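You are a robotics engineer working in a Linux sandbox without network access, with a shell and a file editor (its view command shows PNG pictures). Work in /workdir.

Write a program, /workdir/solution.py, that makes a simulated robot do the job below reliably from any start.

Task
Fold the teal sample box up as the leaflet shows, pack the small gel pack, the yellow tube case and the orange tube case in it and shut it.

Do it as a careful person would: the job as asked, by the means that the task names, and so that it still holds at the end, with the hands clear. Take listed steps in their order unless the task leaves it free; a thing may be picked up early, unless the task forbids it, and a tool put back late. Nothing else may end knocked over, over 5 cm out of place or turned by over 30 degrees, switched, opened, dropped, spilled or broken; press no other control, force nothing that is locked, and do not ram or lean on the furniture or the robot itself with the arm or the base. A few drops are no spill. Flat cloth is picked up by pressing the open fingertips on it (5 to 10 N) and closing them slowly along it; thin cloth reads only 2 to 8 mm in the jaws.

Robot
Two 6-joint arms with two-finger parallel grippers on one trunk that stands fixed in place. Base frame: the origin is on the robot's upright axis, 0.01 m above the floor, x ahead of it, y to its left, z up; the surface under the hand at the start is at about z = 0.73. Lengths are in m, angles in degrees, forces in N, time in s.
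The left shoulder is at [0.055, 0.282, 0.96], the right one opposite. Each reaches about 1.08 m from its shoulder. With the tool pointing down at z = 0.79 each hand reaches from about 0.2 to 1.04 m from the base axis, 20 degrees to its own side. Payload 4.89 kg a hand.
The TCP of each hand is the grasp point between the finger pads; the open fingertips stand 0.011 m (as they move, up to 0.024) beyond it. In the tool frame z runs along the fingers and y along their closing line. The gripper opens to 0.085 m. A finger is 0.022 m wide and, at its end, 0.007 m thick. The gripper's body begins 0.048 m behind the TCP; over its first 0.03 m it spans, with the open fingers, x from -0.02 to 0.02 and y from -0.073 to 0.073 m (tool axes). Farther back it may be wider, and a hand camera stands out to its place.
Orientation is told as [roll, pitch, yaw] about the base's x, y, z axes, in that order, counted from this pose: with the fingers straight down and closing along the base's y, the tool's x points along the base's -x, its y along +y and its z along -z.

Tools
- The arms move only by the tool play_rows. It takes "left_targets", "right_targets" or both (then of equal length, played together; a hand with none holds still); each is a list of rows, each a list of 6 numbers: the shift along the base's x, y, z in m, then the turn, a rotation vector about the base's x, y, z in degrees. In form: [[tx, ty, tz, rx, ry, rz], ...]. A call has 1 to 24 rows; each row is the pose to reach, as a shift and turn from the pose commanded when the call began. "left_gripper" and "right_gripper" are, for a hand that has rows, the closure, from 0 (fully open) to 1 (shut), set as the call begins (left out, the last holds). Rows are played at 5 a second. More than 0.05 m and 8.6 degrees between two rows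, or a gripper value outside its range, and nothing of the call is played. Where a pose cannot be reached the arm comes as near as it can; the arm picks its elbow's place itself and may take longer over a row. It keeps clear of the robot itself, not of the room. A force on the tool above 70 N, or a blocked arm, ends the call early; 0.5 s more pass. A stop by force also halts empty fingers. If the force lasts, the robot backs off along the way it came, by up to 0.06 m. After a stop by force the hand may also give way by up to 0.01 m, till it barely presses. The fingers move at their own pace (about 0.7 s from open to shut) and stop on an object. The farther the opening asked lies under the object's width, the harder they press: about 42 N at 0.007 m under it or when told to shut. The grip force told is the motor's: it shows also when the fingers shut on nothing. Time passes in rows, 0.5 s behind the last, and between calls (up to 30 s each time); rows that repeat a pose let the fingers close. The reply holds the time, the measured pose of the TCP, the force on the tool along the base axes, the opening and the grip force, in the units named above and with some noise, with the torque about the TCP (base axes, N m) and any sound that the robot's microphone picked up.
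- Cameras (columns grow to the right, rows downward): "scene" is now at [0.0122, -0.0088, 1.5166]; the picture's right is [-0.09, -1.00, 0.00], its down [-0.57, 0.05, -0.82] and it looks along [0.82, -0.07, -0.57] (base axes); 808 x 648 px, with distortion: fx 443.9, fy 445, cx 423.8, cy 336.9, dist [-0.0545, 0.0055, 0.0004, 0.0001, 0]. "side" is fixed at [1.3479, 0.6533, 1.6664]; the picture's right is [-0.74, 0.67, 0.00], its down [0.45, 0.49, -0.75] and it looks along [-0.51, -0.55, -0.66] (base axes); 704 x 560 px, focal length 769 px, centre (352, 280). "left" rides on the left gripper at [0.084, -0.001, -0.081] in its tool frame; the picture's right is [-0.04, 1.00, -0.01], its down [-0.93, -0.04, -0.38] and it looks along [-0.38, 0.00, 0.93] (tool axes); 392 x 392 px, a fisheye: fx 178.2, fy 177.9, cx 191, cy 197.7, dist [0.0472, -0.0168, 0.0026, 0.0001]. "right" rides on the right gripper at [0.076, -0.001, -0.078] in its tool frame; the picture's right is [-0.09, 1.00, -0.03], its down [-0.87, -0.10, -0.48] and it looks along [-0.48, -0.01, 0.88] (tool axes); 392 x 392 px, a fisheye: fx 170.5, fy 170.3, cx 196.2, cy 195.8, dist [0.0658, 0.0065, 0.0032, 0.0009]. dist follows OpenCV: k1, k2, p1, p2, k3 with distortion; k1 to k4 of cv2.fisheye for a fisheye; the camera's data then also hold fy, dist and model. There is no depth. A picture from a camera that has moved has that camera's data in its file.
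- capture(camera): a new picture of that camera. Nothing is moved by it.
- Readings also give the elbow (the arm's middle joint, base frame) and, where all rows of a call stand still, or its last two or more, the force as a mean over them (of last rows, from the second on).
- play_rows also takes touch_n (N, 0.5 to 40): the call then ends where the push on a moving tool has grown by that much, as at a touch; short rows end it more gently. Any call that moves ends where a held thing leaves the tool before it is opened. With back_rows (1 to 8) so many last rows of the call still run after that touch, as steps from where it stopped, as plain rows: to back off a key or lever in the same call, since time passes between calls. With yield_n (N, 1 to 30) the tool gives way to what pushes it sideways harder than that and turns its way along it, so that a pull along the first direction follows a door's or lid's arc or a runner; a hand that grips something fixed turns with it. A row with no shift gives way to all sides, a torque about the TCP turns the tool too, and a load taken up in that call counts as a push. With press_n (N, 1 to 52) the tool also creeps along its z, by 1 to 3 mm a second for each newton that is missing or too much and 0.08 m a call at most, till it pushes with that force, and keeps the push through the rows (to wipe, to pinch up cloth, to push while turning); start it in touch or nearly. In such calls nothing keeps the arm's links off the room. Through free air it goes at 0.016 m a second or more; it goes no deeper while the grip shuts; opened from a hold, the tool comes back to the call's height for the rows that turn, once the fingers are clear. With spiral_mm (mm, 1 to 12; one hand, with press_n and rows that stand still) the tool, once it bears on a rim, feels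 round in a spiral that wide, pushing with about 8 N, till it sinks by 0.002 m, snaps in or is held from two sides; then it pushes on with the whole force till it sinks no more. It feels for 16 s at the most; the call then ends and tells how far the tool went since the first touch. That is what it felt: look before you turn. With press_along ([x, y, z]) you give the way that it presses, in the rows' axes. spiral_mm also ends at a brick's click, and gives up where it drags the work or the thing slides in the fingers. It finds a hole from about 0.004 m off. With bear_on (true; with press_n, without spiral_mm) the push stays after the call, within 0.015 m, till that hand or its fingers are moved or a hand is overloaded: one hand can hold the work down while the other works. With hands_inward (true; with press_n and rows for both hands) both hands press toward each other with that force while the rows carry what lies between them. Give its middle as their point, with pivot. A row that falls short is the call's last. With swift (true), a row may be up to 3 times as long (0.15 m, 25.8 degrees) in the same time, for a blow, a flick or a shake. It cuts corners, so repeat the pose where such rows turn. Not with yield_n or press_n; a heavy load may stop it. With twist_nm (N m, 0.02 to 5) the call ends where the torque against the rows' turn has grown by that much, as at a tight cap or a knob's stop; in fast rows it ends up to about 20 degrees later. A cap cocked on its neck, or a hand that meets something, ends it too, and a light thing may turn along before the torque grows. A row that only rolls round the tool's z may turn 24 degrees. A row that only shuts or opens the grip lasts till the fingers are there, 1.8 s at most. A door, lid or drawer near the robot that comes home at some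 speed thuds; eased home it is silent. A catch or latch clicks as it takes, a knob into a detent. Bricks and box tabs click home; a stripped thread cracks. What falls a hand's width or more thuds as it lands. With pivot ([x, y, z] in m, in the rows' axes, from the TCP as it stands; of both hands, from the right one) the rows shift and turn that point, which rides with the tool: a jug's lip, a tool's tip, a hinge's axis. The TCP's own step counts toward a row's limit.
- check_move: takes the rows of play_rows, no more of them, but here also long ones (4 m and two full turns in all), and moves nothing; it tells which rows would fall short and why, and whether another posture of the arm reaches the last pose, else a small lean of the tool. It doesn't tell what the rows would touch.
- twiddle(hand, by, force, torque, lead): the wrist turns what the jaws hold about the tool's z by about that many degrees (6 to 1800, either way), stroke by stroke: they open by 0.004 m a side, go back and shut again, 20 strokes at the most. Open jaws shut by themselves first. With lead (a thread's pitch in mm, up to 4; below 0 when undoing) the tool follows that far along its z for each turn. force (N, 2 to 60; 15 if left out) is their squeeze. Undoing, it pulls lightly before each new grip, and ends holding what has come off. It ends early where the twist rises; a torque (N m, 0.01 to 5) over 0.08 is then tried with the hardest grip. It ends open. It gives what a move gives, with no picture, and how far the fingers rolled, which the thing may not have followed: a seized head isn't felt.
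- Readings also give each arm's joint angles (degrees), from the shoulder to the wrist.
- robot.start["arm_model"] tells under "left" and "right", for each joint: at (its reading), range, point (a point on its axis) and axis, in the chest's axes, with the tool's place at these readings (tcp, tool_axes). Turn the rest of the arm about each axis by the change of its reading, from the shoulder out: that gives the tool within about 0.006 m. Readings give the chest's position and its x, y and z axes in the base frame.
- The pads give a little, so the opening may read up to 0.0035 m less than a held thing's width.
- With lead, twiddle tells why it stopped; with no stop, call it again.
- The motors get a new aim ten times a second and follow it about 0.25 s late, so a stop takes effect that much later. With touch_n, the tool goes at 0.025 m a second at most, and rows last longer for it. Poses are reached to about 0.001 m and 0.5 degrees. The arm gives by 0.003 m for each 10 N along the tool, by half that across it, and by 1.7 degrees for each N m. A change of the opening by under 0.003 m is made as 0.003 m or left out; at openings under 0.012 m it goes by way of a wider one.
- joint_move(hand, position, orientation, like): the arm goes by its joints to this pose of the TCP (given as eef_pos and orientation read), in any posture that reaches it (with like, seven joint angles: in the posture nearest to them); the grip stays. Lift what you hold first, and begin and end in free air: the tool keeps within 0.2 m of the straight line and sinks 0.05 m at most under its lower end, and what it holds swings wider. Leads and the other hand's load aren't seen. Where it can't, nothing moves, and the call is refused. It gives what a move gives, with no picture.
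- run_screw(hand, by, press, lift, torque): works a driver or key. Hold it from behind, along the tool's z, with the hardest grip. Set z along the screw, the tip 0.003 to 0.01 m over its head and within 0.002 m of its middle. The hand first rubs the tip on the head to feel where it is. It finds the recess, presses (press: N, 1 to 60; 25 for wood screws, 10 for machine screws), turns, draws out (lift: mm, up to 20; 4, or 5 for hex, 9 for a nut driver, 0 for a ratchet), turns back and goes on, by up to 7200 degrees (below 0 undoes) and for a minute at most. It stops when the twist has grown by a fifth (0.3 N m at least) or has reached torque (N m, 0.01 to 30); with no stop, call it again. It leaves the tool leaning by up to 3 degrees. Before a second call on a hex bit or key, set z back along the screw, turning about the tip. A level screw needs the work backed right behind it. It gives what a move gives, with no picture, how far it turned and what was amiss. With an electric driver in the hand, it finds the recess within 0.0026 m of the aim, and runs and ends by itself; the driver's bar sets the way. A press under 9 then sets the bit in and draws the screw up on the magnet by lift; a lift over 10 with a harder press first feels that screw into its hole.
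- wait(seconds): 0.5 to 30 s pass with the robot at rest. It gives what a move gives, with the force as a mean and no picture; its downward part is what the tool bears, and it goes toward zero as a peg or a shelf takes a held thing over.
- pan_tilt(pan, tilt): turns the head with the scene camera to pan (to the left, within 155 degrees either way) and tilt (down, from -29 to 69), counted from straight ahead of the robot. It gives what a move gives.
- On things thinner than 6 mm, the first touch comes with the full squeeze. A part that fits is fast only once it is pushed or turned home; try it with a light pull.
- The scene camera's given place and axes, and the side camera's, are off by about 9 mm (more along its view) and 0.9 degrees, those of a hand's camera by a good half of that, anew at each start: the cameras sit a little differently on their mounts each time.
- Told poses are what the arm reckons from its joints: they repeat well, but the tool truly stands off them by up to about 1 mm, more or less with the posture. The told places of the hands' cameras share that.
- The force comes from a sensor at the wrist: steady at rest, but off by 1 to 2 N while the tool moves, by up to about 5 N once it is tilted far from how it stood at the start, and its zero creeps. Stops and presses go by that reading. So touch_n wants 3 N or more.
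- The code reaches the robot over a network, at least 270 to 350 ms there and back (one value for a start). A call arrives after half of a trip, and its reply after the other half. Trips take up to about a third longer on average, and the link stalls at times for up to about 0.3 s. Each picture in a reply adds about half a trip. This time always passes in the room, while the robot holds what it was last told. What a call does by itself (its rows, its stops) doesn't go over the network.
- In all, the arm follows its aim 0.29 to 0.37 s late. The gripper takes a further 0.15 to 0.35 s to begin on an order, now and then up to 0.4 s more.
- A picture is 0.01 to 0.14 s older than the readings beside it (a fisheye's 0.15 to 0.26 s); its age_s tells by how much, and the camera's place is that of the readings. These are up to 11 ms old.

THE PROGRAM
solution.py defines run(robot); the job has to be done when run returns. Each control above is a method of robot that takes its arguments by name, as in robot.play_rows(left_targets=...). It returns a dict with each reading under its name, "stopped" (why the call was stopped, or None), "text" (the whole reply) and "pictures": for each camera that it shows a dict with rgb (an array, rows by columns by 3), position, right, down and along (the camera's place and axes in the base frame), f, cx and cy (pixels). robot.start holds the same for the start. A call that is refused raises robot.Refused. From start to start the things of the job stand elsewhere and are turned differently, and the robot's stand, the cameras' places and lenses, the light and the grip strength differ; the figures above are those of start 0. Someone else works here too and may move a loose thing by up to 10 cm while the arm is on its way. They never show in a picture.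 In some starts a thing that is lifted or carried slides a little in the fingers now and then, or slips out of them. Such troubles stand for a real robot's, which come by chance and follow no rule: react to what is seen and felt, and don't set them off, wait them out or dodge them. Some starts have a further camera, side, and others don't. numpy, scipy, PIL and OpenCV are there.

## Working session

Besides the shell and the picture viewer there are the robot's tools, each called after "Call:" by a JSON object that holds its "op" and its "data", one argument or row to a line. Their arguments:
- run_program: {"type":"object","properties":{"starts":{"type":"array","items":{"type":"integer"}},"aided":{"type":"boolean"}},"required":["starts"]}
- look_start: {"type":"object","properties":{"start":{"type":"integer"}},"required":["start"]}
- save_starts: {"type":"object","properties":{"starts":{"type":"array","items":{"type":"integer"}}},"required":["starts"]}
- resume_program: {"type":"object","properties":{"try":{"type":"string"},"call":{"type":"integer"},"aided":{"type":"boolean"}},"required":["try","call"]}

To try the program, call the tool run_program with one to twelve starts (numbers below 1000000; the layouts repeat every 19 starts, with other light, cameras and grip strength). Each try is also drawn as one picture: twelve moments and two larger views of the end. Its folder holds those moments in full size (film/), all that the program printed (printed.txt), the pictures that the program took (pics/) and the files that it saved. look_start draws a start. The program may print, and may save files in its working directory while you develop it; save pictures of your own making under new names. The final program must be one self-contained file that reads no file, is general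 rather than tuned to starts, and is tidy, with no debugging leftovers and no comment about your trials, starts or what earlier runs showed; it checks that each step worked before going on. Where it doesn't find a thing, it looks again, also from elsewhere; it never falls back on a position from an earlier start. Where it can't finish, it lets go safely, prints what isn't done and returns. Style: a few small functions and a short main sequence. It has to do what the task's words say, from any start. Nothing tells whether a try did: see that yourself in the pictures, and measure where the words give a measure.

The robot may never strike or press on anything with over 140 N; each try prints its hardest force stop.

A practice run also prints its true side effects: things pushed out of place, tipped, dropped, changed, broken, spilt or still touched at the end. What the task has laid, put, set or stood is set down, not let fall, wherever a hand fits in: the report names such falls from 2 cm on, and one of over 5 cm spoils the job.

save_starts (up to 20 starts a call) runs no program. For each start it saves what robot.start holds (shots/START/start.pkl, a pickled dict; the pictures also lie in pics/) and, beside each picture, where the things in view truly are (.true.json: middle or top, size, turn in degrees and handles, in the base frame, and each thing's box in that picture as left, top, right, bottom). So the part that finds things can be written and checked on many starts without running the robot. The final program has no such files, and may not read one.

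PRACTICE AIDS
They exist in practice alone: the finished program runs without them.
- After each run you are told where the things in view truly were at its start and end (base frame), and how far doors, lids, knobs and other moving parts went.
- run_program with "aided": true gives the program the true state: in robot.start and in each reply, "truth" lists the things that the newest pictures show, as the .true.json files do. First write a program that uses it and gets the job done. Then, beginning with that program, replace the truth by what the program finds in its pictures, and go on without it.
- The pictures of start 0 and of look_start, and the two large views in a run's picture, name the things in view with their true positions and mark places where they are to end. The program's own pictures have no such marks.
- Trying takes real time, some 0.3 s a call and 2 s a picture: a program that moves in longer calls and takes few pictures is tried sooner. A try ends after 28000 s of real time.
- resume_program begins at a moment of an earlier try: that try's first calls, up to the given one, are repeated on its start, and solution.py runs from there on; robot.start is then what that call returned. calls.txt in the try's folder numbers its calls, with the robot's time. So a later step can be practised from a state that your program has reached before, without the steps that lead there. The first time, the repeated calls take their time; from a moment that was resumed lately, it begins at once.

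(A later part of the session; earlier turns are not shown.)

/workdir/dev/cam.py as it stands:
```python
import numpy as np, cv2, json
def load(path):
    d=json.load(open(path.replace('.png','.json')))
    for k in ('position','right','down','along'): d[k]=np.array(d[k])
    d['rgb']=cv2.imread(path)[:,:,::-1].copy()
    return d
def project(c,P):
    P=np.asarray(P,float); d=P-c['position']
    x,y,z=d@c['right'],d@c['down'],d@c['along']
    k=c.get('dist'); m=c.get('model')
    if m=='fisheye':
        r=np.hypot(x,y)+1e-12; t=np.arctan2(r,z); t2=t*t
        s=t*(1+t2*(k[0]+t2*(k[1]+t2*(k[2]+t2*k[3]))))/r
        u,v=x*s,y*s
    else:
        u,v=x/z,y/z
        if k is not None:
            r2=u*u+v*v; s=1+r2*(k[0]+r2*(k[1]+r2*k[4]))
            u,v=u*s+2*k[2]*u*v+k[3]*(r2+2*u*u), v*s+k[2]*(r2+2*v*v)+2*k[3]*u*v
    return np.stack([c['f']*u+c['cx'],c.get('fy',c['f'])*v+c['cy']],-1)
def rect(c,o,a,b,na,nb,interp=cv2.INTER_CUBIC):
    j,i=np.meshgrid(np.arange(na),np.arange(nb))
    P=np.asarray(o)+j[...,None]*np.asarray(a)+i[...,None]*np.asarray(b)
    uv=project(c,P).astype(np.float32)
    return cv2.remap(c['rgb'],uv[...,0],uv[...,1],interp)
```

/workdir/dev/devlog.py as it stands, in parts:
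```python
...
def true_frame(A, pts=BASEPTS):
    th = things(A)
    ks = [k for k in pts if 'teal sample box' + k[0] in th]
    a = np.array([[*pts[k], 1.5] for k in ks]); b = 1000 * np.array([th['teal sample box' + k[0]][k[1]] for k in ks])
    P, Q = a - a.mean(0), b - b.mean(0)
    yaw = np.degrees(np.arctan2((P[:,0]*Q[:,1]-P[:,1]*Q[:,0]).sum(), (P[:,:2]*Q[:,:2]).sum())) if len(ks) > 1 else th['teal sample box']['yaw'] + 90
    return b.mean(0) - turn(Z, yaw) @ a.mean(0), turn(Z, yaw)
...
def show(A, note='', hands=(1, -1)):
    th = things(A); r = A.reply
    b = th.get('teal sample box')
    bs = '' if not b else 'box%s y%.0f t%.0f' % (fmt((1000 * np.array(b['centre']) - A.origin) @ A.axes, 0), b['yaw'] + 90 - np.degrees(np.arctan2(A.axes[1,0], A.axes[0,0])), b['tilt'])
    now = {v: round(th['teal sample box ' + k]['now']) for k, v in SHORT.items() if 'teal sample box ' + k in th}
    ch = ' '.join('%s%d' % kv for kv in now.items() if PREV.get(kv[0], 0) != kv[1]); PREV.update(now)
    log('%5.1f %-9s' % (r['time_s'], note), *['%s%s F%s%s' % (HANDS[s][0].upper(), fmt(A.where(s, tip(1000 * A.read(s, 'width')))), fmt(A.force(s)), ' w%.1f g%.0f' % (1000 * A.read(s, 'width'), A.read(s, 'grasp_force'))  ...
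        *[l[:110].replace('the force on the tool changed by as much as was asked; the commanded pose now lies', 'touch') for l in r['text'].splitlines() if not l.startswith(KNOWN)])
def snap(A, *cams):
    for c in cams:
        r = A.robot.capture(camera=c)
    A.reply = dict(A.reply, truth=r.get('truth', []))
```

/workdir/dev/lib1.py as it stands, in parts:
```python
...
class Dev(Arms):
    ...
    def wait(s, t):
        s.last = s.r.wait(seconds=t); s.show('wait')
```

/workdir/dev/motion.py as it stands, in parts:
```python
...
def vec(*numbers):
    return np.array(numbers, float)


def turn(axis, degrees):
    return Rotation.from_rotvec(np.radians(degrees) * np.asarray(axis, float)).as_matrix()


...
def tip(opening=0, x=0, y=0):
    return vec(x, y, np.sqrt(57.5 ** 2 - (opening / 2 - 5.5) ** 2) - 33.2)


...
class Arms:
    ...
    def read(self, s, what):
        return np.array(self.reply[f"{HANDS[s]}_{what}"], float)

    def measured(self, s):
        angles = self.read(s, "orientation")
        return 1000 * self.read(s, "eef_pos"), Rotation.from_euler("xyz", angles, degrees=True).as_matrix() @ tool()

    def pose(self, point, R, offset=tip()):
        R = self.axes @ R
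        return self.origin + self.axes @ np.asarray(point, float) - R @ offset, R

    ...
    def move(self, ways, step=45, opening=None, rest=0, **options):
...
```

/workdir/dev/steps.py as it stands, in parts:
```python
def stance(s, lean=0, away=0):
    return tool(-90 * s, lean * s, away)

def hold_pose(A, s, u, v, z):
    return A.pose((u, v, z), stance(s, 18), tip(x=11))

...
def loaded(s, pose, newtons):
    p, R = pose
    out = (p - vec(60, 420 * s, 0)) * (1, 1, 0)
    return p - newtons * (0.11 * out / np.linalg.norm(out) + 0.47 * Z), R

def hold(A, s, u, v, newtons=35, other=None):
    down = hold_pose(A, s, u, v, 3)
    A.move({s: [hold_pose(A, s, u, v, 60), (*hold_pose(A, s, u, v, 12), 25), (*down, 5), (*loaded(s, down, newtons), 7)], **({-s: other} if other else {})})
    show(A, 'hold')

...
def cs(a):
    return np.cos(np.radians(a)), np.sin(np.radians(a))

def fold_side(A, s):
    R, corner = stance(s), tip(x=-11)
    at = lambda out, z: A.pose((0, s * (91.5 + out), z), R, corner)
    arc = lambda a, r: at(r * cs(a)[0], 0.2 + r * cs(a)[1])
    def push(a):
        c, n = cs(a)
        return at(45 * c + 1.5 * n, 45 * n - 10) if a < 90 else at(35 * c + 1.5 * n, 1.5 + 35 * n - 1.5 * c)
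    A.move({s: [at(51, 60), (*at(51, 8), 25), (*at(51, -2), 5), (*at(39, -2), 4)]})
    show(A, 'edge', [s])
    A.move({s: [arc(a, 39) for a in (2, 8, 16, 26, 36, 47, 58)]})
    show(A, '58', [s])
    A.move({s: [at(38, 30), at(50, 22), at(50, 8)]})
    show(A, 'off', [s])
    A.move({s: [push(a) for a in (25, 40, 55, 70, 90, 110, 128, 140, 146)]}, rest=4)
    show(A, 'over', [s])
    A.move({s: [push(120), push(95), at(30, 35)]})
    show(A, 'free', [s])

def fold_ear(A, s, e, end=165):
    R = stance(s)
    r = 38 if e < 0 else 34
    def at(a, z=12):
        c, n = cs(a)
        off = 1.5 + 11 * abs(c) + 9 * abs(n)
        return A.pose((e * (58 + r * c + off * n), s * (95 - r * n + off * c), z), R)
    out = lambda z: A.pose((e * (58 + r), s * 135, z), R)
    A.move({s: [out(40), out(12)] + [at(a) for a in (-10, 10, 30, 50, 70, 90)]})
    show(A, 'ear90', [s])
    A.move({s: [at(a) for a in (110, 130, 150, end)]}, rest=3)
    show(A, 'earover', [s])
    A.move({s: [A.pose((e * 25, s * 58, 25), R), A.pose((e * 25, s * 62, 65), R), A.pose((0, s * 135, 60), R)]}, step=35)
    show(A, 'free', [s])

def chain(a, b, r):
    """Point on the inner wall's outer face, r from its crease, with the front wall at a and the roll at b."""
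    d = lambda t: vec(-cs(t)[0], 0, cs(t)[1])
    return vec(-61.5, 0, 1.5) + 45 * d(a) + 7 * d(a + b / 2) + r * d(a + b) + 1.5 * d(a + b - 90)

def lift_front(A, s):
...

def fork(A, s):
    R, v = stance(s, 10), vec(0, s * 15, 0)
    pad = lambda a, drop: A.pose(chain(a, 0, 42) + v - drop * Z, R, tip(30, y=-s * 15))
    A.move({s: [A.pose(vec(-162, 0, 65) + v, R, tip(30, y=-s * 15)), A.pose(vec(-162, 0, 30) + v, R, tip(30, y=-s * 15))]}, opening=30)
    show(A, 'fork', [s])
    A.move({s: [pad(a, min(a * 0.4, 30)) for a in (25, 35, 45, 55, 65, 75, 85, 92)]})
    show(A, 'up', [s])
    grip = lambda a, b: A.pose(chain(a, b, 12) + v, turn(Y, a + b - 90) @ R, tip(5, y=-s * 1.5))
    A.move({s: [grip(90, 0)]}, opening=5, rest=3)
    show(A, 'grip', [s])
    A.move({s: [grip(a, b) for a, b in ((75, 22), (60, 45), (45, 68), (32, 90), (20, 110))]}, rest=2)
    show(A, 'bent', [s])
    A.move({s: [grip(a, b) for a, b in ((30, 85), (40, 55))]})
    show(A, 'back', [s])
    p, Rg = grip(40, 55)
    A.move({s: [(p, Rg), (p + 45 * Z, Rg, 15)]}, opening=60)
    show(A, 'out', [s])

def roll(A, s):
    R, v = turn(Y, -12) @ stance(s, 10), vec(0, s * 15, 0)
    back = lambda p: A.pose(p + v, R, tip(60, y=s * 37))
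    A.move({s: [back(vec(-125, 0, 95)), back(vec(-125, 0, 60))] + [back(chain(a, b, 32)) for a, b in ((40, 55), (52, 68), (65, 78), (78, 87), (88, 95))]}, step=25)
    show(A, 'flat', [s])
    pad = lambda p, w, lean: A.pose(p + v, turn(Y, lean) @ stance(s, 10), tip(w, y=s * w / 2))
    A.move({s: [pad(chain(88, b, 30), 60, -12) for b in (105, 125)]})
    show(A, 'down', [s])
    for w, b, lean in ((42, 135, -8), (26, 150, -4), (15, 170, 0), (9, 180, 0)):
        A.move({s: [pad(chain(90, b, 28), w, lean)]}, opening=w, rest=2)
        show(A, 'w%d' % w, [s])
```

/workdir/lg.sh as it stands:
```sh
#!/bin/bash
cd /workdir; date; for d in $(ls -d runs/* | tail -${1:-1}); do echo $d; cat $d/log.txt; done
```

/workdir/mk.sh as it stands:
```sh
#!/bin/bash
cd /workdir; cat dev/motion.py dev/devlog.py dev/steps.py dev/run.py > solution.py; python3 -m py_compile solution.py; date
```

Call:
{"op": "resume_program", "data": {
  "try": "015_start0",
  "call": 9,
  "aided": true
}}

```text
start 0: the program ran to its end; ended at 84 s after 19 calls; force stops 0; side effects: sb box is still touched; picture: runs/016_start0/film.png
truly, at the start (base frame, m): teal sample box middle [0.756, 0.013, 0.732], turned -100.0 degrees; small gel pack middle [0.74, 0.238, 0.739]; teal sample box inside top [0.757, 0.012, 0.733], turned -100.0 degrees; yellow tube case middle [0.891, -0.203, 0.741], turned -7.0 degrees; orange tube case middle [0.666, -0.204, 0.741], turned -158.0 degrees; teal sample box left front ear middle [0.691, 0.14, 0.732], turned to -0.0 degrees (shut 90.0, open 0.0); teal sample box left side middle [0.776, 0.125, 0.732], turned to 0.0 degrees (shut 90.0, open 0.0); teal sample box wall top middle [0.647, 0.032, 0.732], turned to -0.0 degrees (shut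 90.0, open 0.0); teal sample box inner wall middle [0.622, 0.037, 0.732], turned to 0.0 degrees (shut 90.0, open 0.0); teal sample box front wall middle [0.673, 0.028, 0.732], turned to -0.0 degrees (shut 90.0, open 0.0); teal sample box left back ear middle [0.858, 0.11, 0.732], turned to 0.0 degrees (shut 90.0, open 0.0); teal sample box back wall middle [0.838, -0.003, 0.732], turned to -0.0 degrees (shut 90.0, open 0.0); teal sample box right front ear middle [0.65, -0.084, 0.732], turned to -0.0 degrees (shut 90.0, open 0.0); teal sample box left lid wing middle [0.937, 0.085, 0.732], turned to 0.0 degrees (shut 90.0, open 0.0); teal sample box right side middle [0.735, -0.1, 0.732], turned to 0.0 degrees (shut 90.0, open 0.0); teal lab t-shirt middle [0.96, 0.484, 0.776], its own corners (two of the hem, then the upper outer ends) [[1.002, 0.582, 0.732], [0.984, 0.551, 0.732], [0.921, 0.582, 0.761], [0.934, 0.58, 0.734]], the middle of its top edge [0.938, 0.426, 0.809], 12% lying open
truly, at the end (base frame, m): teal sample box middle [0.686, 0.01, 0.732], turned -94.0 degrees; small gel pack middle [0.74, 0.238, 0.739]; teal sample box inside top [0.688, 0.01, 0.733], turned -94.0 degrees; yellow tube case middle [0.891, -0.203, 0.741], turned -7.0 degrees; orange tube case middle [0.666, -0.204, 0.741], turned -158.0 degrees; teal sample box left side middle [0.693, 0.102, 0.754], turned to 89.0 degrees (shut 90.0, open 0.0); teal sample box left back ear middle [0.772, 0.112, 0.754], turned to -38.3 degrees (shut 90.0, open 0.0); teal sample box left front ear middle [0.613, 0.125, 0.754], turned to -38.2 degrees (shut 90.0, open 0.0); teal sample box front wall middle [0.602, 0.016, 0.732], turned to 0.0 degrees (shut 90.0, open 0.0); teal sample box back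 wall middle [0.77, 0.004, 0.732], turned to 0.0 degrees (shut 90.0, open 0.0); teal sample box right side middle [0.677, -0.104, 0.732], turned to 0.0 degrees (shut 90.0, open 0.0); teal sample box wall top middle [0.576, 0.018, 0.732], turned to -0.0 degrees (shut 90.0, open 0.0); teal sample box right back ear middle [0.761, -0.11, 0.732], turned to 0.1 degrees (shut 90.0, open 0.0); teal sample box right front ear middle [0.591, -0.097, 0.732], turned to 0.1 degrees (shut 90.0, open 0.0); teal sample box inner wall middle [0.551, 0.02, 0.732], turned to -0.0 degrees (shut 90.0, open 0.0); teal sample box lid middle [0.849, -0.002, 0.732], turned to -0.0 degrees (shut 90.0, open 0.0)
truly, parts that move: teal sample box left front ear turns from 90 (shut) to 0 (open) degrees: -0 at the start, -78.3 to -0 on the way, -38.2 at the end; teal sample box left side turns from 90 (shut) to 0 (open) degrees: 0 at the start, 0 to 160.9 on the way, 89 at the end; teal sample box wall top turns from 90 (shut) to 0 (open) degrees: -0 at the start, -0 to -0 on the way, -0 at the end; teal sample box inner wall turns from 90 (shut) to 0 (open) degrees: 0 at the start, 0 to 0 on the way, -0 at the end; teal sample box front wall turns from 90 (shut) to 0 (open) degrees: -0 at the start, -0 to 0.1 on the way, 0 at the end; teal sample box left back ear turns from 90 (shut) to 0 (open) degrees: 0 at the start, -78.2 to 0.1 on the way, -38.3 at the end; teal sample box back wall turns from 90 (shut) to 0 (open) degrees: -0 at the start, -0 to -0 on the way, 0 at the end; teal sample box right front ear turns from 90 (shut) to 0 (open) degrees: -0 at the start, -0 to 0.1 on the way, 0.1 at the end
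```

```bash
cd /workdir; ./lg.sh
```

```text
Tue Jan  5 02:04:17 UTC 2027
runs/016_start0
 25.8 wait      L(0.7 81.3 29.4) F(-0.1 3.9 0.6) box(-0 -4 2) y-0 t0 LS125
 30.7 wait      L(0.7 81.3 29.4) F(-0.3 3.8 0.3) box(-0 -4 2) y-0 t0 
 41.6 wait      L(0.7 81.2 29.5) F(-0.2 3.6 0.2) box(-0 -4 2) y-0 t0 
 57.5 wait      L(0.8 81.2 29.5) F(-0.1 3.8 0.3) box(1 -3 2) y-0 t0 LS126
 59.1 a115      L(0.7 89.7 34.2) F(-0.7 1.6 -0.2) box(1 -3 2) y-0 t0 LS109
 60.8 a100      L(0.6 98.0 36.6) F(-1.2 0.9 0.0) box(1 -3 2) y-0 t0 LS95
 62.4 a85       L(0.9 108.0 34.9) F(-0.3 0.4 0.7) box(1 -3 2) y-0 t0 LS81
 64.9 a60       L(1.3 126.2 28.0) F(-0.0 -0.9 -0.1) box(1 -3 2) y-0 t0 LS74
 72.0 cycled    L(1.1 133.3 23.8) F(-0.7 -0.2 0.1) box(1 -3 2) y-0 t0 
 73.6 a90       L(1.2 104.3 36.0) F(-0.4 0.6 0.4) box(1 -3 2) y-0 t0 LS86
 75.3 a110      L(0.9 92.7 34.5) F(-1.3 1.7 1.8) box(1 -3 2) y-0 t0 LS105
 76.9 a130      L(1.1 81.5 29.2) F(0.5 1.4 1.4) box(1 -3 2) y-0 t0 LS126
 78.5 a150      L(0.7 75.1 23.3) F(-2.3 6.8 8.2) box(1 -3 2) y-0 t0 LS140 LFE-12 LBE-12
 80.1 a165      L(0.8 72.0 19.8) F(-4.2 9.7 16.7) box(1 -3 2) y-0 t0 LS149 LFE-34 LBE-34
 81.8 a180      L(0.9 68.8 13.4) F(-4.7 5.5 22.4) box(1 -3 2) y-0 t0 LS161 LFE-78 LBE-78
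 83.8 free      L(1.2 125.8 28.6) F(-0.4 0.3 0.1) box(1 -3 2) y-0 t0 LS89 LFE-38 LBE-38
```

```bash
cd /workdir; python3 - <<'EOF'
s=open('dev/steps.py').read()
s=s.replace("(25, 40, 55, 70, 90, 110, 128, 140, 146)]}, rest=4)","(25, 40, 55, 70, 90, 110, 130, 145, 158)]}, rest=15)\n    A.reply = A.robot.wait(seconds=4)")
a=s.index('def fork')
s=s[:a]+'''def roll(A, s):
    v = vec(0, s * 15, 0)
    back = lambda p, lean: A.pose(p + v, turn(Y, lean) @ stance(s, 10), tip(60, y=s * 37))
    pad = lambda p, w, lean: A.pose(p + v, turn(Y, lean) @ stance(s, 10), tip(w, y=s * w / 2))
    A.move({s: [back(vec(-165, 0, 60), 0), (*back(vec(-165, 0, 9), 0), 20)]}, opening=60)
    A.move({s: [back(chain(a, min(22, 2 * (a - 15)), 44) - (22 - a / 9) * Z, -a / 7.5) for a in (17, 25, 35, 45, 55, 65, 75, 85)]})
    show(A, 'up', [s])
    A.move({s: [back(chain(90, b, r), -12) for b, r in ((30, 31), (50, 32), (70, 33), (90, 35))]})
    show(A, 'flat', [s])
    A.move({s: [pad(chain(90, b, 30), 60, -12) for b in (105, 120)]})
    show(A, 'down', [s])
    for w, b, lean in ((42, 135, -8), (26, 150, -4), (15, 170, 0), (9, 180, 0)):
        A.move({s: [pad(chain(90, b, 31), w, lean)]}, opening=w, rest=2)
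        show(A, 'w%d' % w, [s])
'''
s=s.replace("for a in (110, 130, 150, end)]","for a in np.linspace(90, end, 5)[1:]]")
open('dev/steps.py','w').write(s)
EOF
cat > dev/run.py <<'EOF'


def run(robot):
    A = Arms(robot)
    snap(A, 'scene')
    A.origin, A.axes = true_frame(A)
    hold(A, -1, 0, -15)
    fold_side(A, 1)
    fold_ear(A, 1, 1)
    fold_ear(A, 1, -1, 120)
    A.move({-1: [(*hold_pose(A, -1, 0, -15, 3), 9), hold_pose(A, -1, 0, -15, 40), A.pose((0, -150, 60), stance(-1))]})
    hold(A, 1, 0, 15)
    fold_side(A, -1)
    fold_ear(A, -1, 1)
    fold_ear(A, -1, -1, 120)
    A.move({1: [(*hold_pose(A, 1, 0, 15, 3), 9), hold_pose(A, 1, 0, 15, 20)]})
    hold(A, 1, 40, 15)
    snap(A, 'scene', 'side')
    lift_front(A, -1)
    roll(A, -1)
    snap(A, 'scene', 'side')
    show(A)
EOF
./mk.sh
```

```text
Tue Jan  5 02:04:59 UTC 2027
```

Call:
{"op": "resume_program", "data": {
  "try": "012_start0",
  "call": 4,
  "aided": true
}}

```text
start 0: the program ran to its end; ended at 126 s after 45 calls; force stops 0; side effects: sb box is still touched; picture: runs/017_start0/film.png
truly, at the start (base frame, m): teal sample box middle [0.756, 0.013, 0.732], turned -100.0 degrees; small gel pack middle [0.74, 0.238, 0.739]; teal sample box inside top [0.757, 0.012, 0.733], turned -100.0 degrees; yellow tube case middle [0.891, -0.203, 0.741], turned -7.0 degrees; orange tube case middle [0.666, -0.204, 0.741], turned -158.0 degrees; teal sample box left front ear middle [0.691, 0.14, 0.732], turned to -0.0 degrees (shut 90.0, open 0.0); teal sample box left side middle [0.776, 0.125, 0.732], turned to 0.0 degrees (shut 90.0, open 0.0); teal sample box wall top middle [0.647, 0.032, 0.732], turned to -0.0 degrees (shut 90.0, open 0.0); teal sample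 box inner wall middle [0.622, 0.037, 0.732], turned to 0.0 degrees (shut 90.0, open 0.0); teal sample box front wall middle [0.673, 0.028, 0.732], turned to -0.0 degrees (shut 90.0, open 0.0); teal sample box left back ear middle [0.858, 0.11, 0.732], turned to 0.0 degrees (shut 90.0, open 0.0); teal sample box back wall middle [0.838, -0.003, 0.732], turned to -0.0 degrees (shut 90.0, open 0.0); teal sample box right front ear middle [0.65, -0.084, 0.732], turned to -0.0 degrees (shut 90.0, open 0.0); teal sample box left lid wing middle [0.937, 0.085, 0.732], turned to 0.0 degrees (shut 90.0, open 0.0); teal sample box right side middle [0.735, -0.1, 0.732], turned to 0.0 degrees (shut 90.0, open 0.0); teal lab t-shirt middle [0.96, 0.484, 0.776], its own corners (two of the hem, then the upper outer ends) [[1.002, 0.582, 0.732], [0.984, 0.551, 0.732], [0.921, 0.582, 0.761], [0.934, 0.58, 0.734]], the middle of its top edge [0.938, 0.426, 0.809], 12% lying open
truly, at the end (base frame, m): teal sample box middle [0.705, 0.015, 0.732], turned -93.0 degrees; small gel pack middle [0.74, 0.238, 0.739]; teal sample box inside top [0.706, 0.015, 0.733], turned -93.0 degrees; yellow tube case middle [0.891, -0.203, 0.741], turned -7.0 degrees; orange tube case middle [0.666, -0.204, 0.741], turned -158.0 degrees; teal sample box front wall middle [0.62, 0.02, 0.732], turned to 0.0 degrees (shut 90.0, open 0.0); teal sample box wall top middle [0.595, 0.021, 0.732], turned to 0.2 degrees (shut 90.0, open 0.0); teal sample box right front ear middle [0.629, -0.054, 0.76], turned to 60.8 degrees (shut 90.0, open 0.0); teal sample box back wall middle [0.789, 0.01, 0.732], turned to 0.0 degrees (shut 90.0, open 0.0); teal sample box inner wall middle [0.569, 0.023, 0.732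], turned to -0.0 degrees (shut 90.0, open 0.0); teal sample box left back ear middle [0.766, 0.085, 0.76], turned to 91.8 degrees (shut 90.0, open 0.0); teal sample box left side middle [0.71, 0.113, 0.754], turned to 74.4 degrees (shut 90.0, open 0.0); teal sample box right back ear middle [0.761, -0.061, 0.76], turned to 85.1 degrees (shut 90.0, open 0.0); teal sample box left front ear middle [0.636, 0.093, 0.76], turned to 59.1 degrees (shut 90.0, open 0.0); teal sample box right side middle [0.699, -0.082, 0.754], turned to 74.6 degrees (shut 90.0, open 0.0); teal sample box lid middle [0.868, 0.006, 0.732], turned to -0.0 degrees (shut 90.0, open 0.0)
truly, parts that move: teal sample box left front ear turns from 90 (shut) to 0 (open) degrees: -0 at the start, -32.2 to 94.1 on the way, 59.1 at the end; teal sample box left side turns from 90 (shut) to 0 (open) degrees: 0 at the start, 0 to 147.6 on the way, 74.4 at the end; teal sample box wall top turns from 90 (shut) to 0 (open) degrees: -0 at the start, -0 to 0.2 on the way, 0.2 at the end; teal sample box inner wall turns from 90 (shut) to 0 (open) degrees: 0 at the start, 0 to 0 on the way, -0 at the end; teal sample box front wall turns from 90 (shut) to 0 (open) degrees: -0 at the start, -0 to 0.1 on the way, 0 at the end; teal sample box left back ear turns from 90 (shut) to 0 (open) degrees: 0 at the start, -32.1 to 168.5 on the way, 91.8 at the end; teal sample box back wall turns from 90 (shut) to 0 (open) degrees: -0 at the start, -0 to -0 on the way, 0 at the end; teal sample box right front ear turns from 90 (shut) to 0 (open) degrees: -0 at the start, -33.7 to 94.1 on the way, 60.8 at the end
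```

```bash
cd /workdir; ./lg.sh | grep -v -e ' edge' -e ' 58 ' -e ' off ' -e ear90
```

```text
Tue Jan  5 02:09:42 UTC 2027
runs/017_start0
 14.2 hold      L(-8.6 109.4 31.9) F(0.3 -0.7 -0.7) R(-0.7 -4.5 5.4) F(-4.3 3.2 29.1) box(-0 0 1) y0 t0 
 32.7 over      L(0.5 71.5 21.7) F(-2.1 5.6 8.9) box(1 -2 1) y0 t0 LS148 LFE-32 LBE-32
 34.5 free      L(0.2 132.1 36.1) F(-0.4 -0.8 0.6) box(1 -2 1) y0 t0 LS87 LFE-14 LBE-14
 40.9 earover   L(29.2 72.0 12.5) F(-0.1 -0.7 1.0) box(1 -2 1) y0 t0 LS81 LBE168
 43.1 free      L(0.1 134.9 60.5) F(-0.6 0.6 0.2) box(1 -2 1) y0 t0 LS79 LBE92
 48.5 earover   L(-56.2 55.0 13.8) F(-19.7 6.0 8.2) box(8 -3 1) y-5 t0 
 50.8 free      L(0.7 134.5 60.6) F(-0.5 1.2 0.5) box(12 -4 1) y-9 t0 LS74 LFE59
 56.2 hold      L(0.7 4.2 5.7) F(-0.6 -2.9 32.8) R(-0.3 -149.9 61.0) F(-0.1 1.0 0.1) box(10 -2 1) y-9 t0 
 74.2 over      R(0.9 -72.4 21.0) F(2.3 -7.5 7.9) box(10 1 1) y-9 t0 RS148 RFE-34 RBE-34
 76.7 free      R(0.1 -132.1 35.1) F(0.3 0.2 0.3) box(10 1 1) y-9 t0 RS87 RFE-15 RBE-15
 82.2 earover   R(28.9 -72.0 11.9) F(0.5 1.2 0.4) box(10 0 1) y-9 t0 RS82 RBE161
 84.5 free      R(-0.3 -134.6 60.2) F(-0.2 0.7 -0.6) box(10 0 1) y-9 t0 RS78 RBE86
 90.1 earover   R(-56.6 -54.5 13.0) F(-16.7 -3.3 6.0) box(18 3 1) y-3 t0 RFE94
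 92.3 free      R(-0.4 -134.7 60.1) F(0.1 0.6 -0.1) box(21 3 1) y1 t0 RS75 RFE61
 97.8 hold      L(40.2 4.5 5.6) F(-0.1 -3.7 29.1) R(0.2 -135.0 59.7) F(0.3 0.0 -0.3) box(20 2 1) y1 t0 
115.1 up        R(-89.5 -14.5 75.6) F(-0.7 1.2 0.1) w59.5 g0 box(20 2 1) y1 t0 
116.9 flat      R(-57.0 -14.4 45.0) F(-0.8 0.9 -0.1) w59.5 g0 box(20 2 1) y1 t0 
118.4 down      R(-57.8 -14.4 30.0) F(-0.3 1.4 0.1) w59.5 g0 box(20 2 1) y1 t0 
120.2 w42       R(-52.7 -14.7 25.5) F(-1.1 0.2 0.1) w41.5 g0 box(20 2 1) y1 t0 
121.9 w26       R(-50.4 -14.7 21.1) F(-0.6 0.4 -0.6) w25.6 g0 box(20 2 1) y1 t0 
123.5 w15       R(-55.1 -15.0 16.6) F(-0.4 0.4 0.2) w14.9 g0 box(20 2 1) y1 t0 
125.1 w9        R(-57.3 -14.1 15.6) F(-0.7 0.1 -0.5) w9.6 g0 box(20 2 1) y1 t0 
125.1           L(40.2 4.8 5.6) F(-0.5 -2.8 29.2) R(-57.3 -14.1 15.6) F(-0.7 0.1 -0.5) w9.6 g0 box(20 2 1) y1 t0 
```

```bash
cd /workdir; python3 - <<'EOF'
s=open('dev/steps.py').read()
s=s.replace("""    def at(a, z=12):
        c, n = cs(a)
""","""    def at(a):
        c, n = cs(a)
        z = np.interp(a, (40, 100, 130, 170), (8, 24, 24, 12))
""").replace("out(12)]","out(8)]")
open('dev/steps.py','w').write(s)
s=open('dev/devlog.py').read()
s+='''def release(A, s):
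    p, R = A.aim[s]
    A.move({s: [(2 * p - loaded(s, (p, R), 35)[0], R, 9), (p + 40 * Z, R)]}, rest=2)
    A.aim[s] = A.measured(s)
'''
open('dev/devlog.py','w').write(s)
EOF
cat > dev/run.py <<'EOF'


def run(robot):
    A = Arms(robot)
    snap(A, 'scene')
    A.origin, A.axes = true_frame(A)
    fold_ear(A, 1, -1, 125)
    release(A, -1)
    A.move({-1: [hold_pose(A, -1, 0, -15, 40), A.pose((0, -150, 60), stance(-1))]})
    hold(A, 1, 0, 15)
    fold_side(A, -1)
    fold_ear(A, -1, 1)
    fold_ear(A, -1, -1, 125)
    A.move({1: [(*hold_pose(A, 1, 0, 15, 3), 9), hold_pose(A, 1, 0, 15, 20)]})
    hold(A, 1, 40, 15)
    snap(A, 'scene', 'side')
    A.origin, A.axes = true_frame(A)
    lift_front(A, -1)
    roll(A, -1)
    snap(A, 'scene', 'side')
    show(A)
EOF
./mk.sh
```

```text
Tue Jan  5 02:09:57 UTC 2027
```

Call:
{"op": "resume_program", "data": {
  "try": "017_start0",
  "call": 15,
  "aided": true
}}

```text
start 0: the program ran to its end; ended at 130 s after 36 calls; force stops 0; side effects: sb box is still touched; sb box front is still touched; sb box inner is still touched; picture: runs/018_start0/film.png
truly, at the start (base frame, m): teal sample box middle [0.756, 0.013, 0.732], turned -100.0 degrees; small gel pack middle [0.74, 0.238, 0.739]; teal sample box inside top [0.757, 0.012, 0.733], turned -100.0 degrees; yellow tube case middle [0.891, -0.203, 0.741], turned -7.0 degrees; orange tube case middle [0.666, -0.204, 0.741], turned -158.0 degrees; teal sample box left front ear middle [0.691, 0.14, 0.732], turned to -0.0 degrees (shut 90.0, open 0.0); teal sample box left side middle [0.776, 0.125, 0.732], turned to 0.0 degrees (shut 90.0, open 0.0); teal sample box wall top middle [0.647, 0.032, 0.732], turned to -0.0 degrees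 (shut 90.0, open 0.0); teal sample box inner wall middle [0.622, 0.037, 0.732], turned to 0.0 degrees (shut 90.0, open 0.0); teal sample box front wall middle [0.673, 0.028, 0.732], turned to -0.0 degrees (shut 90.0, open 0.0); teal sample box left back ear middle [0.858, 0.11, 0.732], turned to 0.0 degrees (shut 90.0, open 0.0); teal sample box back wall middle [0.838, -0.003, 0.732], turned to -0.0 degrees (shut 90.0, open 0.0); teal sample box right front ear middle [0.65, -0.084, 0.732], turned to -0.0 degrees (shut 90.0, open 0.0); teal sample box left lid wing middle [0.937, 0.085, 0.732], turned to 0.0 degrees (shut 90.0, open 0.0); teal sample box right side middle [0.735, -0.1, 0.732], turned to 0.0 degrees (shut 90.0, open 0.0); teal lab t-shirt middle [0.96, 0.484, 0.776], its own corners (two of the hem, then the upper outer ends) [[1.002, 0.582, 0.732], [0.984, 0.551, 0.732], [0.921, 0.582, 0.761], [0.934, 0.58, 0.734]], the middle of its top edge [0.938, 0.426, 0.809], 12% lying open
truly, at the end (base frame, m): teal sample box middle [0.687, 0.015, 0.732], turned -94.0 degrees; small gel pack middle [0.74, 0.238, 0.739]; teal sample box inside top [0.688, 0.015, 0.733], turned -94.0 degrees; yellow tube case middle [0.891, -0.203, 0.741], turned -7.0 degrees; orange tube case middle [0.666, -0.204, 0.741], turned -158.0 degrees; teal sample box wall top middle [0.62, 0.019, 0.778], turned to 70.5 degrees (shut 90.0, open 0.0); teal sample box inner wall middle [0.644, 0.018, 0.786], turned to 13.9 degrees (shut 90.0, open 0.0); teal sample box front wall middle [0.621, 0.019, 0.754], turned to 79.4 degrees (shut 90.0, open 0.0); teal sample box right front ear middle [0.625, -0.047, 0.758], turned to 92.0 degrees (shut 90.0, open 0.0); teal sample box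 back wall middle [0.771, 0.009, 0.732], turned to 0.0 degrees (shut 90.0, open 0.0); teal sample box left back ear middle [0.748, 0.08, 0.757], turned to 92.1 degrees (shut 90.0, open 0.0); teal sample box right back ear middle [0.74, -0.058, 0.757], turned to 89.4 degrees (shut 90.0, open 0.0); teal sample box left front ear middle [0.634, 0.085, 0.758], turned to 91.6 degrees (shut 90.0, open 0.0); teal sample box left side middle [0.693, 0.109, 0.754], turned to 82.5 degrees (shut 90.0, open 0.0); teal sample box right side middle [0.68, -0.079, 0.754], turned to 82.4 degrees (shut 90.0, open 0.0); teal sample box lid middle [0.85, 0.004, 0.732], turned to -0.0 degrees (shut 90.0, open 0.0)
truly, parts that move: teal sample box left front ear turns from 90 (shut) to 0 (open) degrees: -0 at the start, -32.2 to 127.3 on the way, 91.6 at the end; teal sample box left side turns from 90 (shut) to 0 (open) degrees: 0 at the start, 0 to 147.6 on the way, 82.5 at the end; teal sample box wall top turns from 90 (shut) to 0 (open) degrees: -0 at the start, -0.4 to 70.5 on the way, 70.5 at the end; teal sample box inner wall turns from 90 (shut) to 0 (open) degrees: 0 at the start, -1 to 13.9 on the way, 13.9 at the end; teal sample box front wall turns from 90 (shut) to 0 (open) degrees: -0 at the start, -0 to 94.3 on the way, 79.4 at the end; teal sample box left back ear turns from 90 (shut) to 0 (open) degrees: 0 at the start, -32.1 to 168.5 on the way, 92.1 at the end; teal sample box back wall turns from 90 (shut) to 0 (open) degrees: -0 at the start, -0 to -0 on the way, 0 at the end; teal sample box right front ear turns from 90 (shut) to 0 (open) degrees: -0 at the start, -28.6 to 128.2 on the way, 92 at the end
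```

```bash
cd /workdir; ./lg.sh | grep -v -e ' off '
```

```text
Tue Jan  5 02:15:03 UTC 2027
runs/018_start0
 46.6 ear90     L(-68.6 56.7 21.4) F(-1.9 0.4 0.6) box(0 0 2) y0 t0 LS91 LFE97 LBE92
 49.1 earover   L(-48.4 54.9 24.3) F(-1.0 -0.1 0.3) box(0 0 2) y0 t0 LS88 LFE127
 51.3 free      L(0.7 134.5 60.6) F(-0.5 0.2 -0.1) box(0 0 2) y0 t0 LS75 LFE70
 58.5 hold      L(0.8 4.4 5.7) F(-0.9 -3.4 32.3) R(-0.5 -150.3 61.2) F(0.4 1.1 -0.2) box(0 0 2) y0 t0 
 61.7 edge      R(0.3 -147.1 -0.1) F(-1.6 -11.8 3.2) box(0 0 2) y0 t0 
 64.1 58        R(0.3 -127.6 37.2) F(-1.0 -9.3 6.3) box(0 1 2) y0 t0 RS56
 76.5 over      R(0.2 -72.1 21.7) F(-1.5 -5.0 9.4) box(0 1 2) y0 t0 RS147 RFE-29 RBE-29
 79.0 free      R(0.3 -133.1 35.4) F(0.5 0.4 -0.3) box(0 1 2) y0 t0 RS86 RFE-13 RBE-13
 82.0 ear90     R(68.9 -61.2 21.7) F(1.9 0.2 -0.6) box(0 1 2) y0 t0 RS91 RBE100
 84.4 earover   R(29.3 -72.2 13.8) F(0.3 1.7 0.5) box(0 1 2) y0 t0 RS82 RBE168
 86.7 free      R(0.3 -135.3 60.7) F(0.3 0.5 -0.1) box(0 1 2) y0 t0 RS78 RBE89
 89.7 ear90     R(-68.2 -57.6 21.7) F(-1.1 0.0 -0.4) box(0 1 2) y0 t0 RS91 RFE98
 92.2 earover   R(-48.7 -55.2 24.0) F(-1.2 0.8 -0.7) box(0 1 2) y0 t0 RS87 RFE128
 94.5 free      R(0.0 -135.1 60.0) F(0.4 0.7 -0.1) box(0 1 2) y0 t0 RS74 RFE71
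 99.8 hold      L(40.1 4.2 5.7) F(1.2 -3.9 28.8) R(0.1 -135.0 59.9) F(0.2 1.0 -0.4) box(0 1 2) y0 t0 
106.2 edge      R(-166.8 -12.1 -2.7) F(-13.3 -1.4 1.6) box(0 -0 1) y0 t0 IW-1
109.2 58        R(-121.1 -11.6 76.1) F(-3.9 0.7 1.5) box(1 1 1) y0 t0 LS74 LFE72 RFE72 FW44 WT16 IW12
117.2 up        R(-89.4 -14.8 76.2) F(-2.2 0.8 0.3) w59.5 g0 box(1 1 1) y0 t0 LFE92 RFE92 FW90 WT10 IW6
119.1 flat      R(-56.7 -14.5 49.5) F(-3.0 2.6 5.4) w62.8 g1 box(1 1 1) y0 t0 LFE105 RFE105 FW94 WT28 IW12
121.1 down      R(-56.9 -14.9 35.0) F(-1.2 1.9 8.6) w64.0 g3 box(1 1 1) y0 t0 LS75 RS75 LFE100 RFE100 FW91 WT36 IW14
123.8 w42       R(-51.2 -15.0 30.2) F(0.0 0.8 7.4) w46.8 g2 box(1 1 1) y0 t0 LS78 RS78 LFE96 RFE97 FW85 WT55 IW13
125.4 w26       R(-50.3 -14.9 27.5) F(-3.9 2.2 9.5) w42.8 g23 box(1 1 1) y0 t0 LS80 RS80 FW84 WT62 IW14
127.0 w15       R(-53.1 -14.8 26.2) F(-0.6 0.2 14.6) w42.8 g22 box(1 1 1) y0 t0 LS82 RS82 LFE95 RFE95 FW82 WT67
128.6 w9        R(-55.2 -14.9 25.9) F(-1.2 -0.6 17.8) w42.8 g22 box(1 1 1) y0 t0 LFE92 RFE92 FW80 WT70
128.6           L(40.9 3.3 5.8) F(3.8 -2.5 27.9) R(-55.2 -14.9 25.9) F(-1.2 -0.6 17.8) w42.8 g22 box(1 1 1) y0 t0 FW79
```

```bash
cd /workdir; tail -15 runs/018_start0/calls.txt | awk '{printf "%s:%s:%s ", $1,$2,substr($4,1,1)}'; python3 - <<'EOF'
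s=open('dev/steps.py').read()
a=s.index('def roll')
s=s[:a]+'''def roll(A, s):
    v = vec(0, s * 15, 0)
    back = lambda p, lean: A.pose(p + v, turn(Y, -lean) @ stance(s, 10), tip(34, y=s * 24))
    outer = lambda z, w, lean: A.pose(vec(-63.5, 0, z) + v, turn(Y, -lean) @ stance(s, 10), tip(w, y=-s * w / 2))
    A.move({s: [back(vec(-165, 0, 60), 0), (*back(vec(-165, 0, 9), 0), 20)]}, opening=34)
    A.move({s: [back(chain(a, min(20, 2 * (a - 15)), 44) - 19 * Z, (a - 17) / 2) for a in (17, 25, 35, 45, 55, 65, 75, 85)]})
    show(A, 'up', [s])
    for b in (30, 45, 60):
        A.move({s: [back(chain(90, b, 26), 35)]})
        show(A, 'b%d' % b, [s])
    for z, w, lean in ((36, 34, 35), (36, 34, 23), (36, 34, 12), (36, 34, 0), (28, 34, 0), (22, 24, 0), (16, 15, 0), (14, 9, 0)):
        A.move({s: [outer(z, w, lean)]}, opening=w, rest=0 if w == 34 else 2)
        show(A, 'z%d l%d' % (z, lean), [s])
'''
open('dev/steps.py','w').write(s)
EOF
cat > dev/run.py <<'EOF'


def run(robot):
    A = Arms(robot)
    snap(A, 'scene')
    A.origin, A.axes = true_frame(A)
    roll(A, -1)
    snap(A, 'scene', 'right', 'left', 'side')
    show(A)
EOF
./mk.sh
```

```text
37:100.2:c 38:100.8:c 39:106.2:p 40:109.2:p 41:110.7:p 42:114.5:p 43:117.2:p 44:119.1:p 45:121.1:p 46:123.8:p 47:125.4:p 48:127.0:p 49:128.6:p 50:129.0:c 51:129.6:c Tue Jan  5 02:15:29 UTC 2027
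```

Call:
{"op": "resume_program", "data": {
  "try": "018_start0",
  "call": 41,
  "aided": true
}}

```text
start 0: the program ran to its end; ended at 136 s after 18 calls; force stops 1, the hardest at 76 N; side effects: sb box is still touched; sb box front is still touched; sb box roll is still touched; sb box inner is still touched; picture: runs/019_start0/film.png
truly, at the start (base frame, m): teal sample box middle [0.756, 0.013, 0.732], turned -100.0 degrees; small gel pack middle [0.74, 0.238, 0.739]; teal sample box inside top [0.757, 0.012, 0.733], turned -100.0 degrees; yellow tube case middle [0.891, -0.203, 0.741], turned -7.0 degrees; orange tube case middle [0.666, -0.204, 0.741], turned -158.0 degrees; teal sample box left front ear middle [0.691, 0.14, 0.732], turned to -0.0 degrees (shut 90.0, open 0.0); teal sample box left side middle [0.776, 0.125, 0.732], turned to 0.0 degrees (shut 90.0, open 0.0); teal sample box wall top middle [0.647, 0.032, 0.732], turned to -0.0 degrees (shut 90.0, open 0.0); teal sample box inner wall middle [0.622, 0.037, 0.732], turned to 0.0 degrees (shut 90.0, open 0.0); teal sample box front wall middle [0.673, 0.028, 0.732], turned to -0.0 degrees (shut 90.0, open 0.0); teal sample box left back ear middle [0.858, 0.11, 0.732], turned to 0.0 degrees (shut 90.0, open 0.0); teal sample box back wall middle [0.838, -0.003, 0.732], turned to -0.0 degrees (shut 90.0, open 0.0); teal sample box right front ear middle [0.65, -0.084, 0.732], turned to -0.0 degrees (shut 90.0, open 0.0); teal sample box left lid wing middle [0.937, 0.085, 0.732], turned to 0.0 degrees (shut 90.0, open 0.0); teal sample box right side middle [0.735, -0.1, 0.732], turned to 0.0 degrees (shut 90.0, open 0.0); teal lab t-shirt middle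 [0.96, 0.484, 0.776], its own corners (two of the hem, then the upper outer ends) [[1.002, 0.582, 0.732], [0.984, 0.551, 0.732], [0.921, 0.582, 0.761], [0.934, 0.58, 0.734]], the middle of its top edge [0.938, 0.426, 0.809], 12% lying open
truly, at the end (base frame, m): teal sample box middle [0.689, 0.015, 0.732], turned -93.0 degrees; small gel pack middle [0.74, 0.238, 0.739]; teal sample box inside top [0.691, 0.015, 0.733], turned -93.0 degrees; yellow tube case middle [0.891, -0.203, 0.741], turned -7.0 degrees; orange tube case middle [0.666, -0.204, 0.741], turned -158.0 degrees; teal sample box wall top middle [0.619, 0.019, 0.779], turned to 16.2 degrees (shut 90.0, open 0.0); teal sample box inner wall middle [0.641, 0.018, 0.787], turned to 73.5 degrees (shut 90.0, open 0.0); teal sample box front wall middle [0.623, 0.019, 0.754], turned to 78.6 degrees (shut 90.0, open 0.0); teal sample box back wall middle [0.773, 0.011, 0.732], turned to 0.0 degrees (shut 90.0, open 0.0); teal sample box right front ear middle [0.626, -0.051, 0.761], turned to 86.6 degrees (shut 90.0, open 0.0); teal sample box left back ear middle [0.749, 0.085, 0.76], turned to 92.1 degrees (shut 90.0, open 0.0); teal sample box right back ear middle [0.744, -0.06, 0.76], turned to 89.3 degrees (shut 90.0, open 0.0); teal sample box left front ear middle [0.632, 0.087, 0.76], turned to 86.2 degrees (shut 90.0, open 0.0); teal sample box left side middle [0.693, 0.112, 0.754], turned to 76.1 degrees (shut 90.0, open 0.0); teal sample box right side middle [0.684, -0.082, 0.754], turned to 76.0 degrees (shut 90.0, open 0.0); teal sample box lid middle [0.852, 0.007, 0.732], turned to -0.0 degrees (shut 90.0, open 0.0)
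truly, parts that move: teal sample box left front ear turns from 90 (shut) to 0 (open) degrees: -0 at the start, -14.3 to 136.1 on the way, 86.2 at the end; teal sample box left side turns from 90 (shut) to 0 (open) degrees: 0 at the start, 0 to 91 on the way, 76.1 at the end; teal sample box wall top turns from 90 (shut) to 0 (open) degrees: -0 at the start, -0.4 to 27.6 on the way, 16.2 at the end; teal sample box inner wall turns from 90 (shut) to 0 (open) degrees: 0 at the start, -1 to 73.5 on the way, 73.5 at the end; teal sample box front wall turns from 90 (shut) to 0 (open) degrees: -0 at the start, -0 to 104.5 on the way, 78.6 at the end; teal sample box left back ear turns from 90 (shut) to 0 (open) degrees: 0 at the start, 0 to 92.2 on the way, 92.1 at the end; teal sample box back wall turns from 90 (shut) to 0 (open) degrees: -0 at the start, -0 to -0 on the way, 0 at the end; teal sample box right front ear turns from 90 (shut) to 0 (open) degrees: -0 at the start, -28.6 to 142.6 on the way, 86.6 at the end
```

```bash
cd /workdir; ./lg.sh
```

```text
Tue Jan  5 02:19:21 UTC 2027
runs/019_start0
117.7 up        R(-75.9 -14.5 64.4) F(-3.5 2.0 0.5) w34.0 g0 box(0 0 1) y0 t0 LS74 RS74 LFE90 RFE90 LBE92 RBE89 FW89 WT9 IW5
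118.9 b30       R(-68.2 -14.5 63.8) F(-3.6 1.5 1.4) w34.0 g0 box(0 0 1) y0 t0 LFE102 RFE102 FW94 WT10 IW6
120.1 b45       R(-61.9 -14.3 61.1) F(-4.5 0.5 3.6) w34.0 g0 box(0 0 1) y0 t0 LFE112 RFE112 FW96 WT15 IW9
121.4 b60       R(-57.3 -14.4 57.9) F(-6.4 1.7 8.5) w34.3 g1 box(0 0 1) y0 t0 LS72 RS72 LFE118 RFE119 FW97 WT21 IW11
122.6 z36 l35   R(-51.4 -14.0 58.8) F(-9.6 1.0 23.7) w36.0 g7 box(0 0 1) y0 t0 LS70 RS71 LFE125 RFE127 FW99 IW8
124.1 z36 l23   R(-48.5 -14.0 45.7) F(-3.3 3.2 5.2) w36.7 g1 box(0 0 1) y0 t0 LS69 LFE123 RFE128 FW100 WT19 IW7
126.2 z36 l12   R(-48.8 -13.7 46.1) F(-8.6 2.0 9.5) w36.7 g0 box(0 0 1) y0 t0 LS66 RS70 LFE122 RFE131
127.8 z36 l0    R(-52.2 -13.7 51.4) F(-33.6 -4.5 33.9) w33.6 g0 box(1 0 1) y1 t0 LS65 RS69 LFE134 RFE143 FW104 WT16 IW4
129.1 z28 l0    R(-51.0 -13.5 50.8) F(-35.8 -3.0 48.9) w34.0 g0 box(1 0 1) y1 t0 RS67 LFE136 RFE142 IW3
130.6 z22 l0    R(-48.2 -13.3 46.8) F(-4.3 0.5 1.8) w31.6 g0 box(2 1 1) y1 t0 LS69 RS70 LFE108 RFE109 FW96 WT28 IW13 stops so far: 1, the hardest at 76 N stopped in row 3 (right hand): the force on the tool passed its limit at 76 N (the readings are from after the
132.3 z16 l0    R(-54.6 -12.9 31.1) F(-4.2 2.2 30.1) w36.0 g23 box(2 1 1) y1 t0 LS75 RS75 LFE92 RFE92 FW83 WT20 IW63 stops so far: 1, the hardest at 76 N
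133.9 z14 l0    R(-57.6 -13.1 29.9) F(-4.8 1.8 31.1) w36.0 g23 box(2 1 1) y1 t0 LS76 RS76 LFE87 RFE87 FW79 WT16 IW71 stops so far: 1, the hardest at 76 N
133.9           L(42.9 3.8 6.2) F(1.2 -0.5 3.1) R(-57.6 -13.1 29.9) F(-4.8 1.8 31.1) w36.0 g23 box(2 1 1) y1 t0 LFE86 IW73 stops so far: 1, the hardest at 76 N
```

```bash
cd /workdir; ls runs/019_start0/film runs/019_start0/pics; python3 -c "
from PIL import Image
import glob
fs=sorted(glob.glob('runs/019_start0/film/*.png')); print([Image.open(f).size for f in fs])
"
```

```text
runs/019_start0/film:
00_41s.png
01_47s.png
02_59s.png
03_64s.png
04_79s.png
05_84s.png
06_97s.png
07_106s.png
08_118s.png
09_124s.png
10_134s.png
11_136s.png

runs/019_start0/pics:
061_scene.json
061_scene.png
078_scene.json
078_scene.png
079_right.json
079_right.png
080_left.json
080_left.png
081_side.json
081_side.png
[(640, 400), (640, 400), (640, 400), (640, 400), (640, 400), (640, 400), (640, 400), (640, 400), (640, 400), (640, 400), (640, 400), (640, 400)]
```

View /workdir/runs/019_start0/film.png

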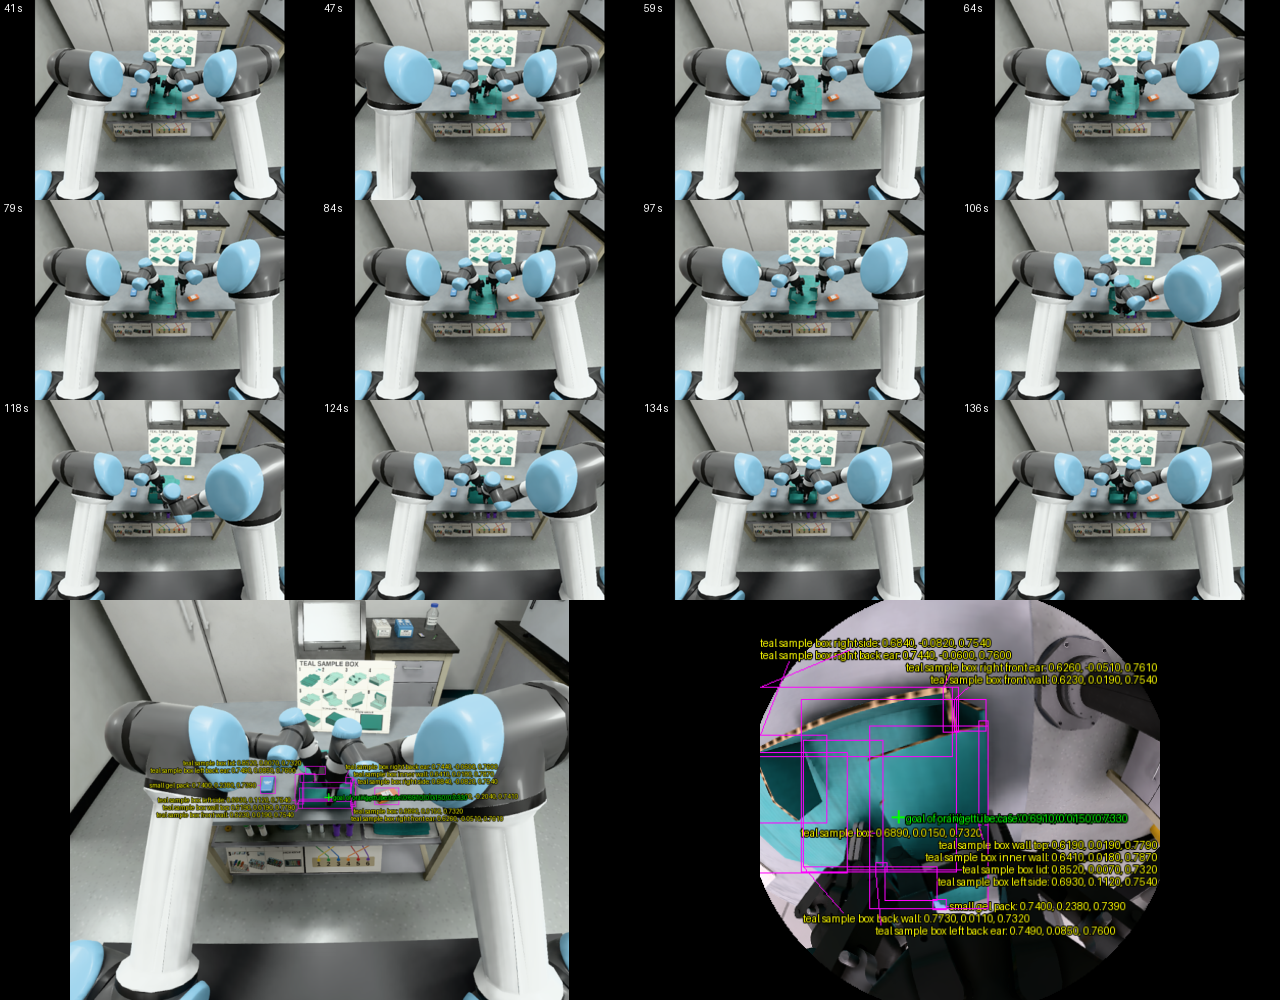

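```bash
cd /workdir; tail -20 runs/019_start0/calls.txt | awk '{printf "%s:%s:%s ", $1,$2,substr($4,1,1)}'; python3 -c "
from PIL import Image
a=Image.open('runs/019_start0/pics/081_side.png'); print(a.size)
import sys; sys.path.insert(0,'dev')
import cam, numpy as np
c=cam.load('runs/019_start0/pics/081_side.png'); p=cam.project(c,np.array([[0.68,0.015,0.78]]))[0]; print(p)
x,y=int(p[0]),int(p[1])
a.crop((x-110,y-100,x+110,y+80)).resize((880,720),Image.LANCZOS).save('tmp/a.png')
"
```

```text
40:109.2:p 41:110.7:p 42:111.0:c 43:115.0:p 44:117.7:p 45:118.9:p 46:120.1:p 47:121.4:p 48:122.6:p 49:124.1:p 50:126.2:p 51:127.8:p 52:129.1:p 53:130.6:p 54:132.3:p 55:133.9:p 56:134.3:c 57:134.9:c 58:135.4:c 59:136.0:c (704, 560)
[389.91756165 313.89687448]
```

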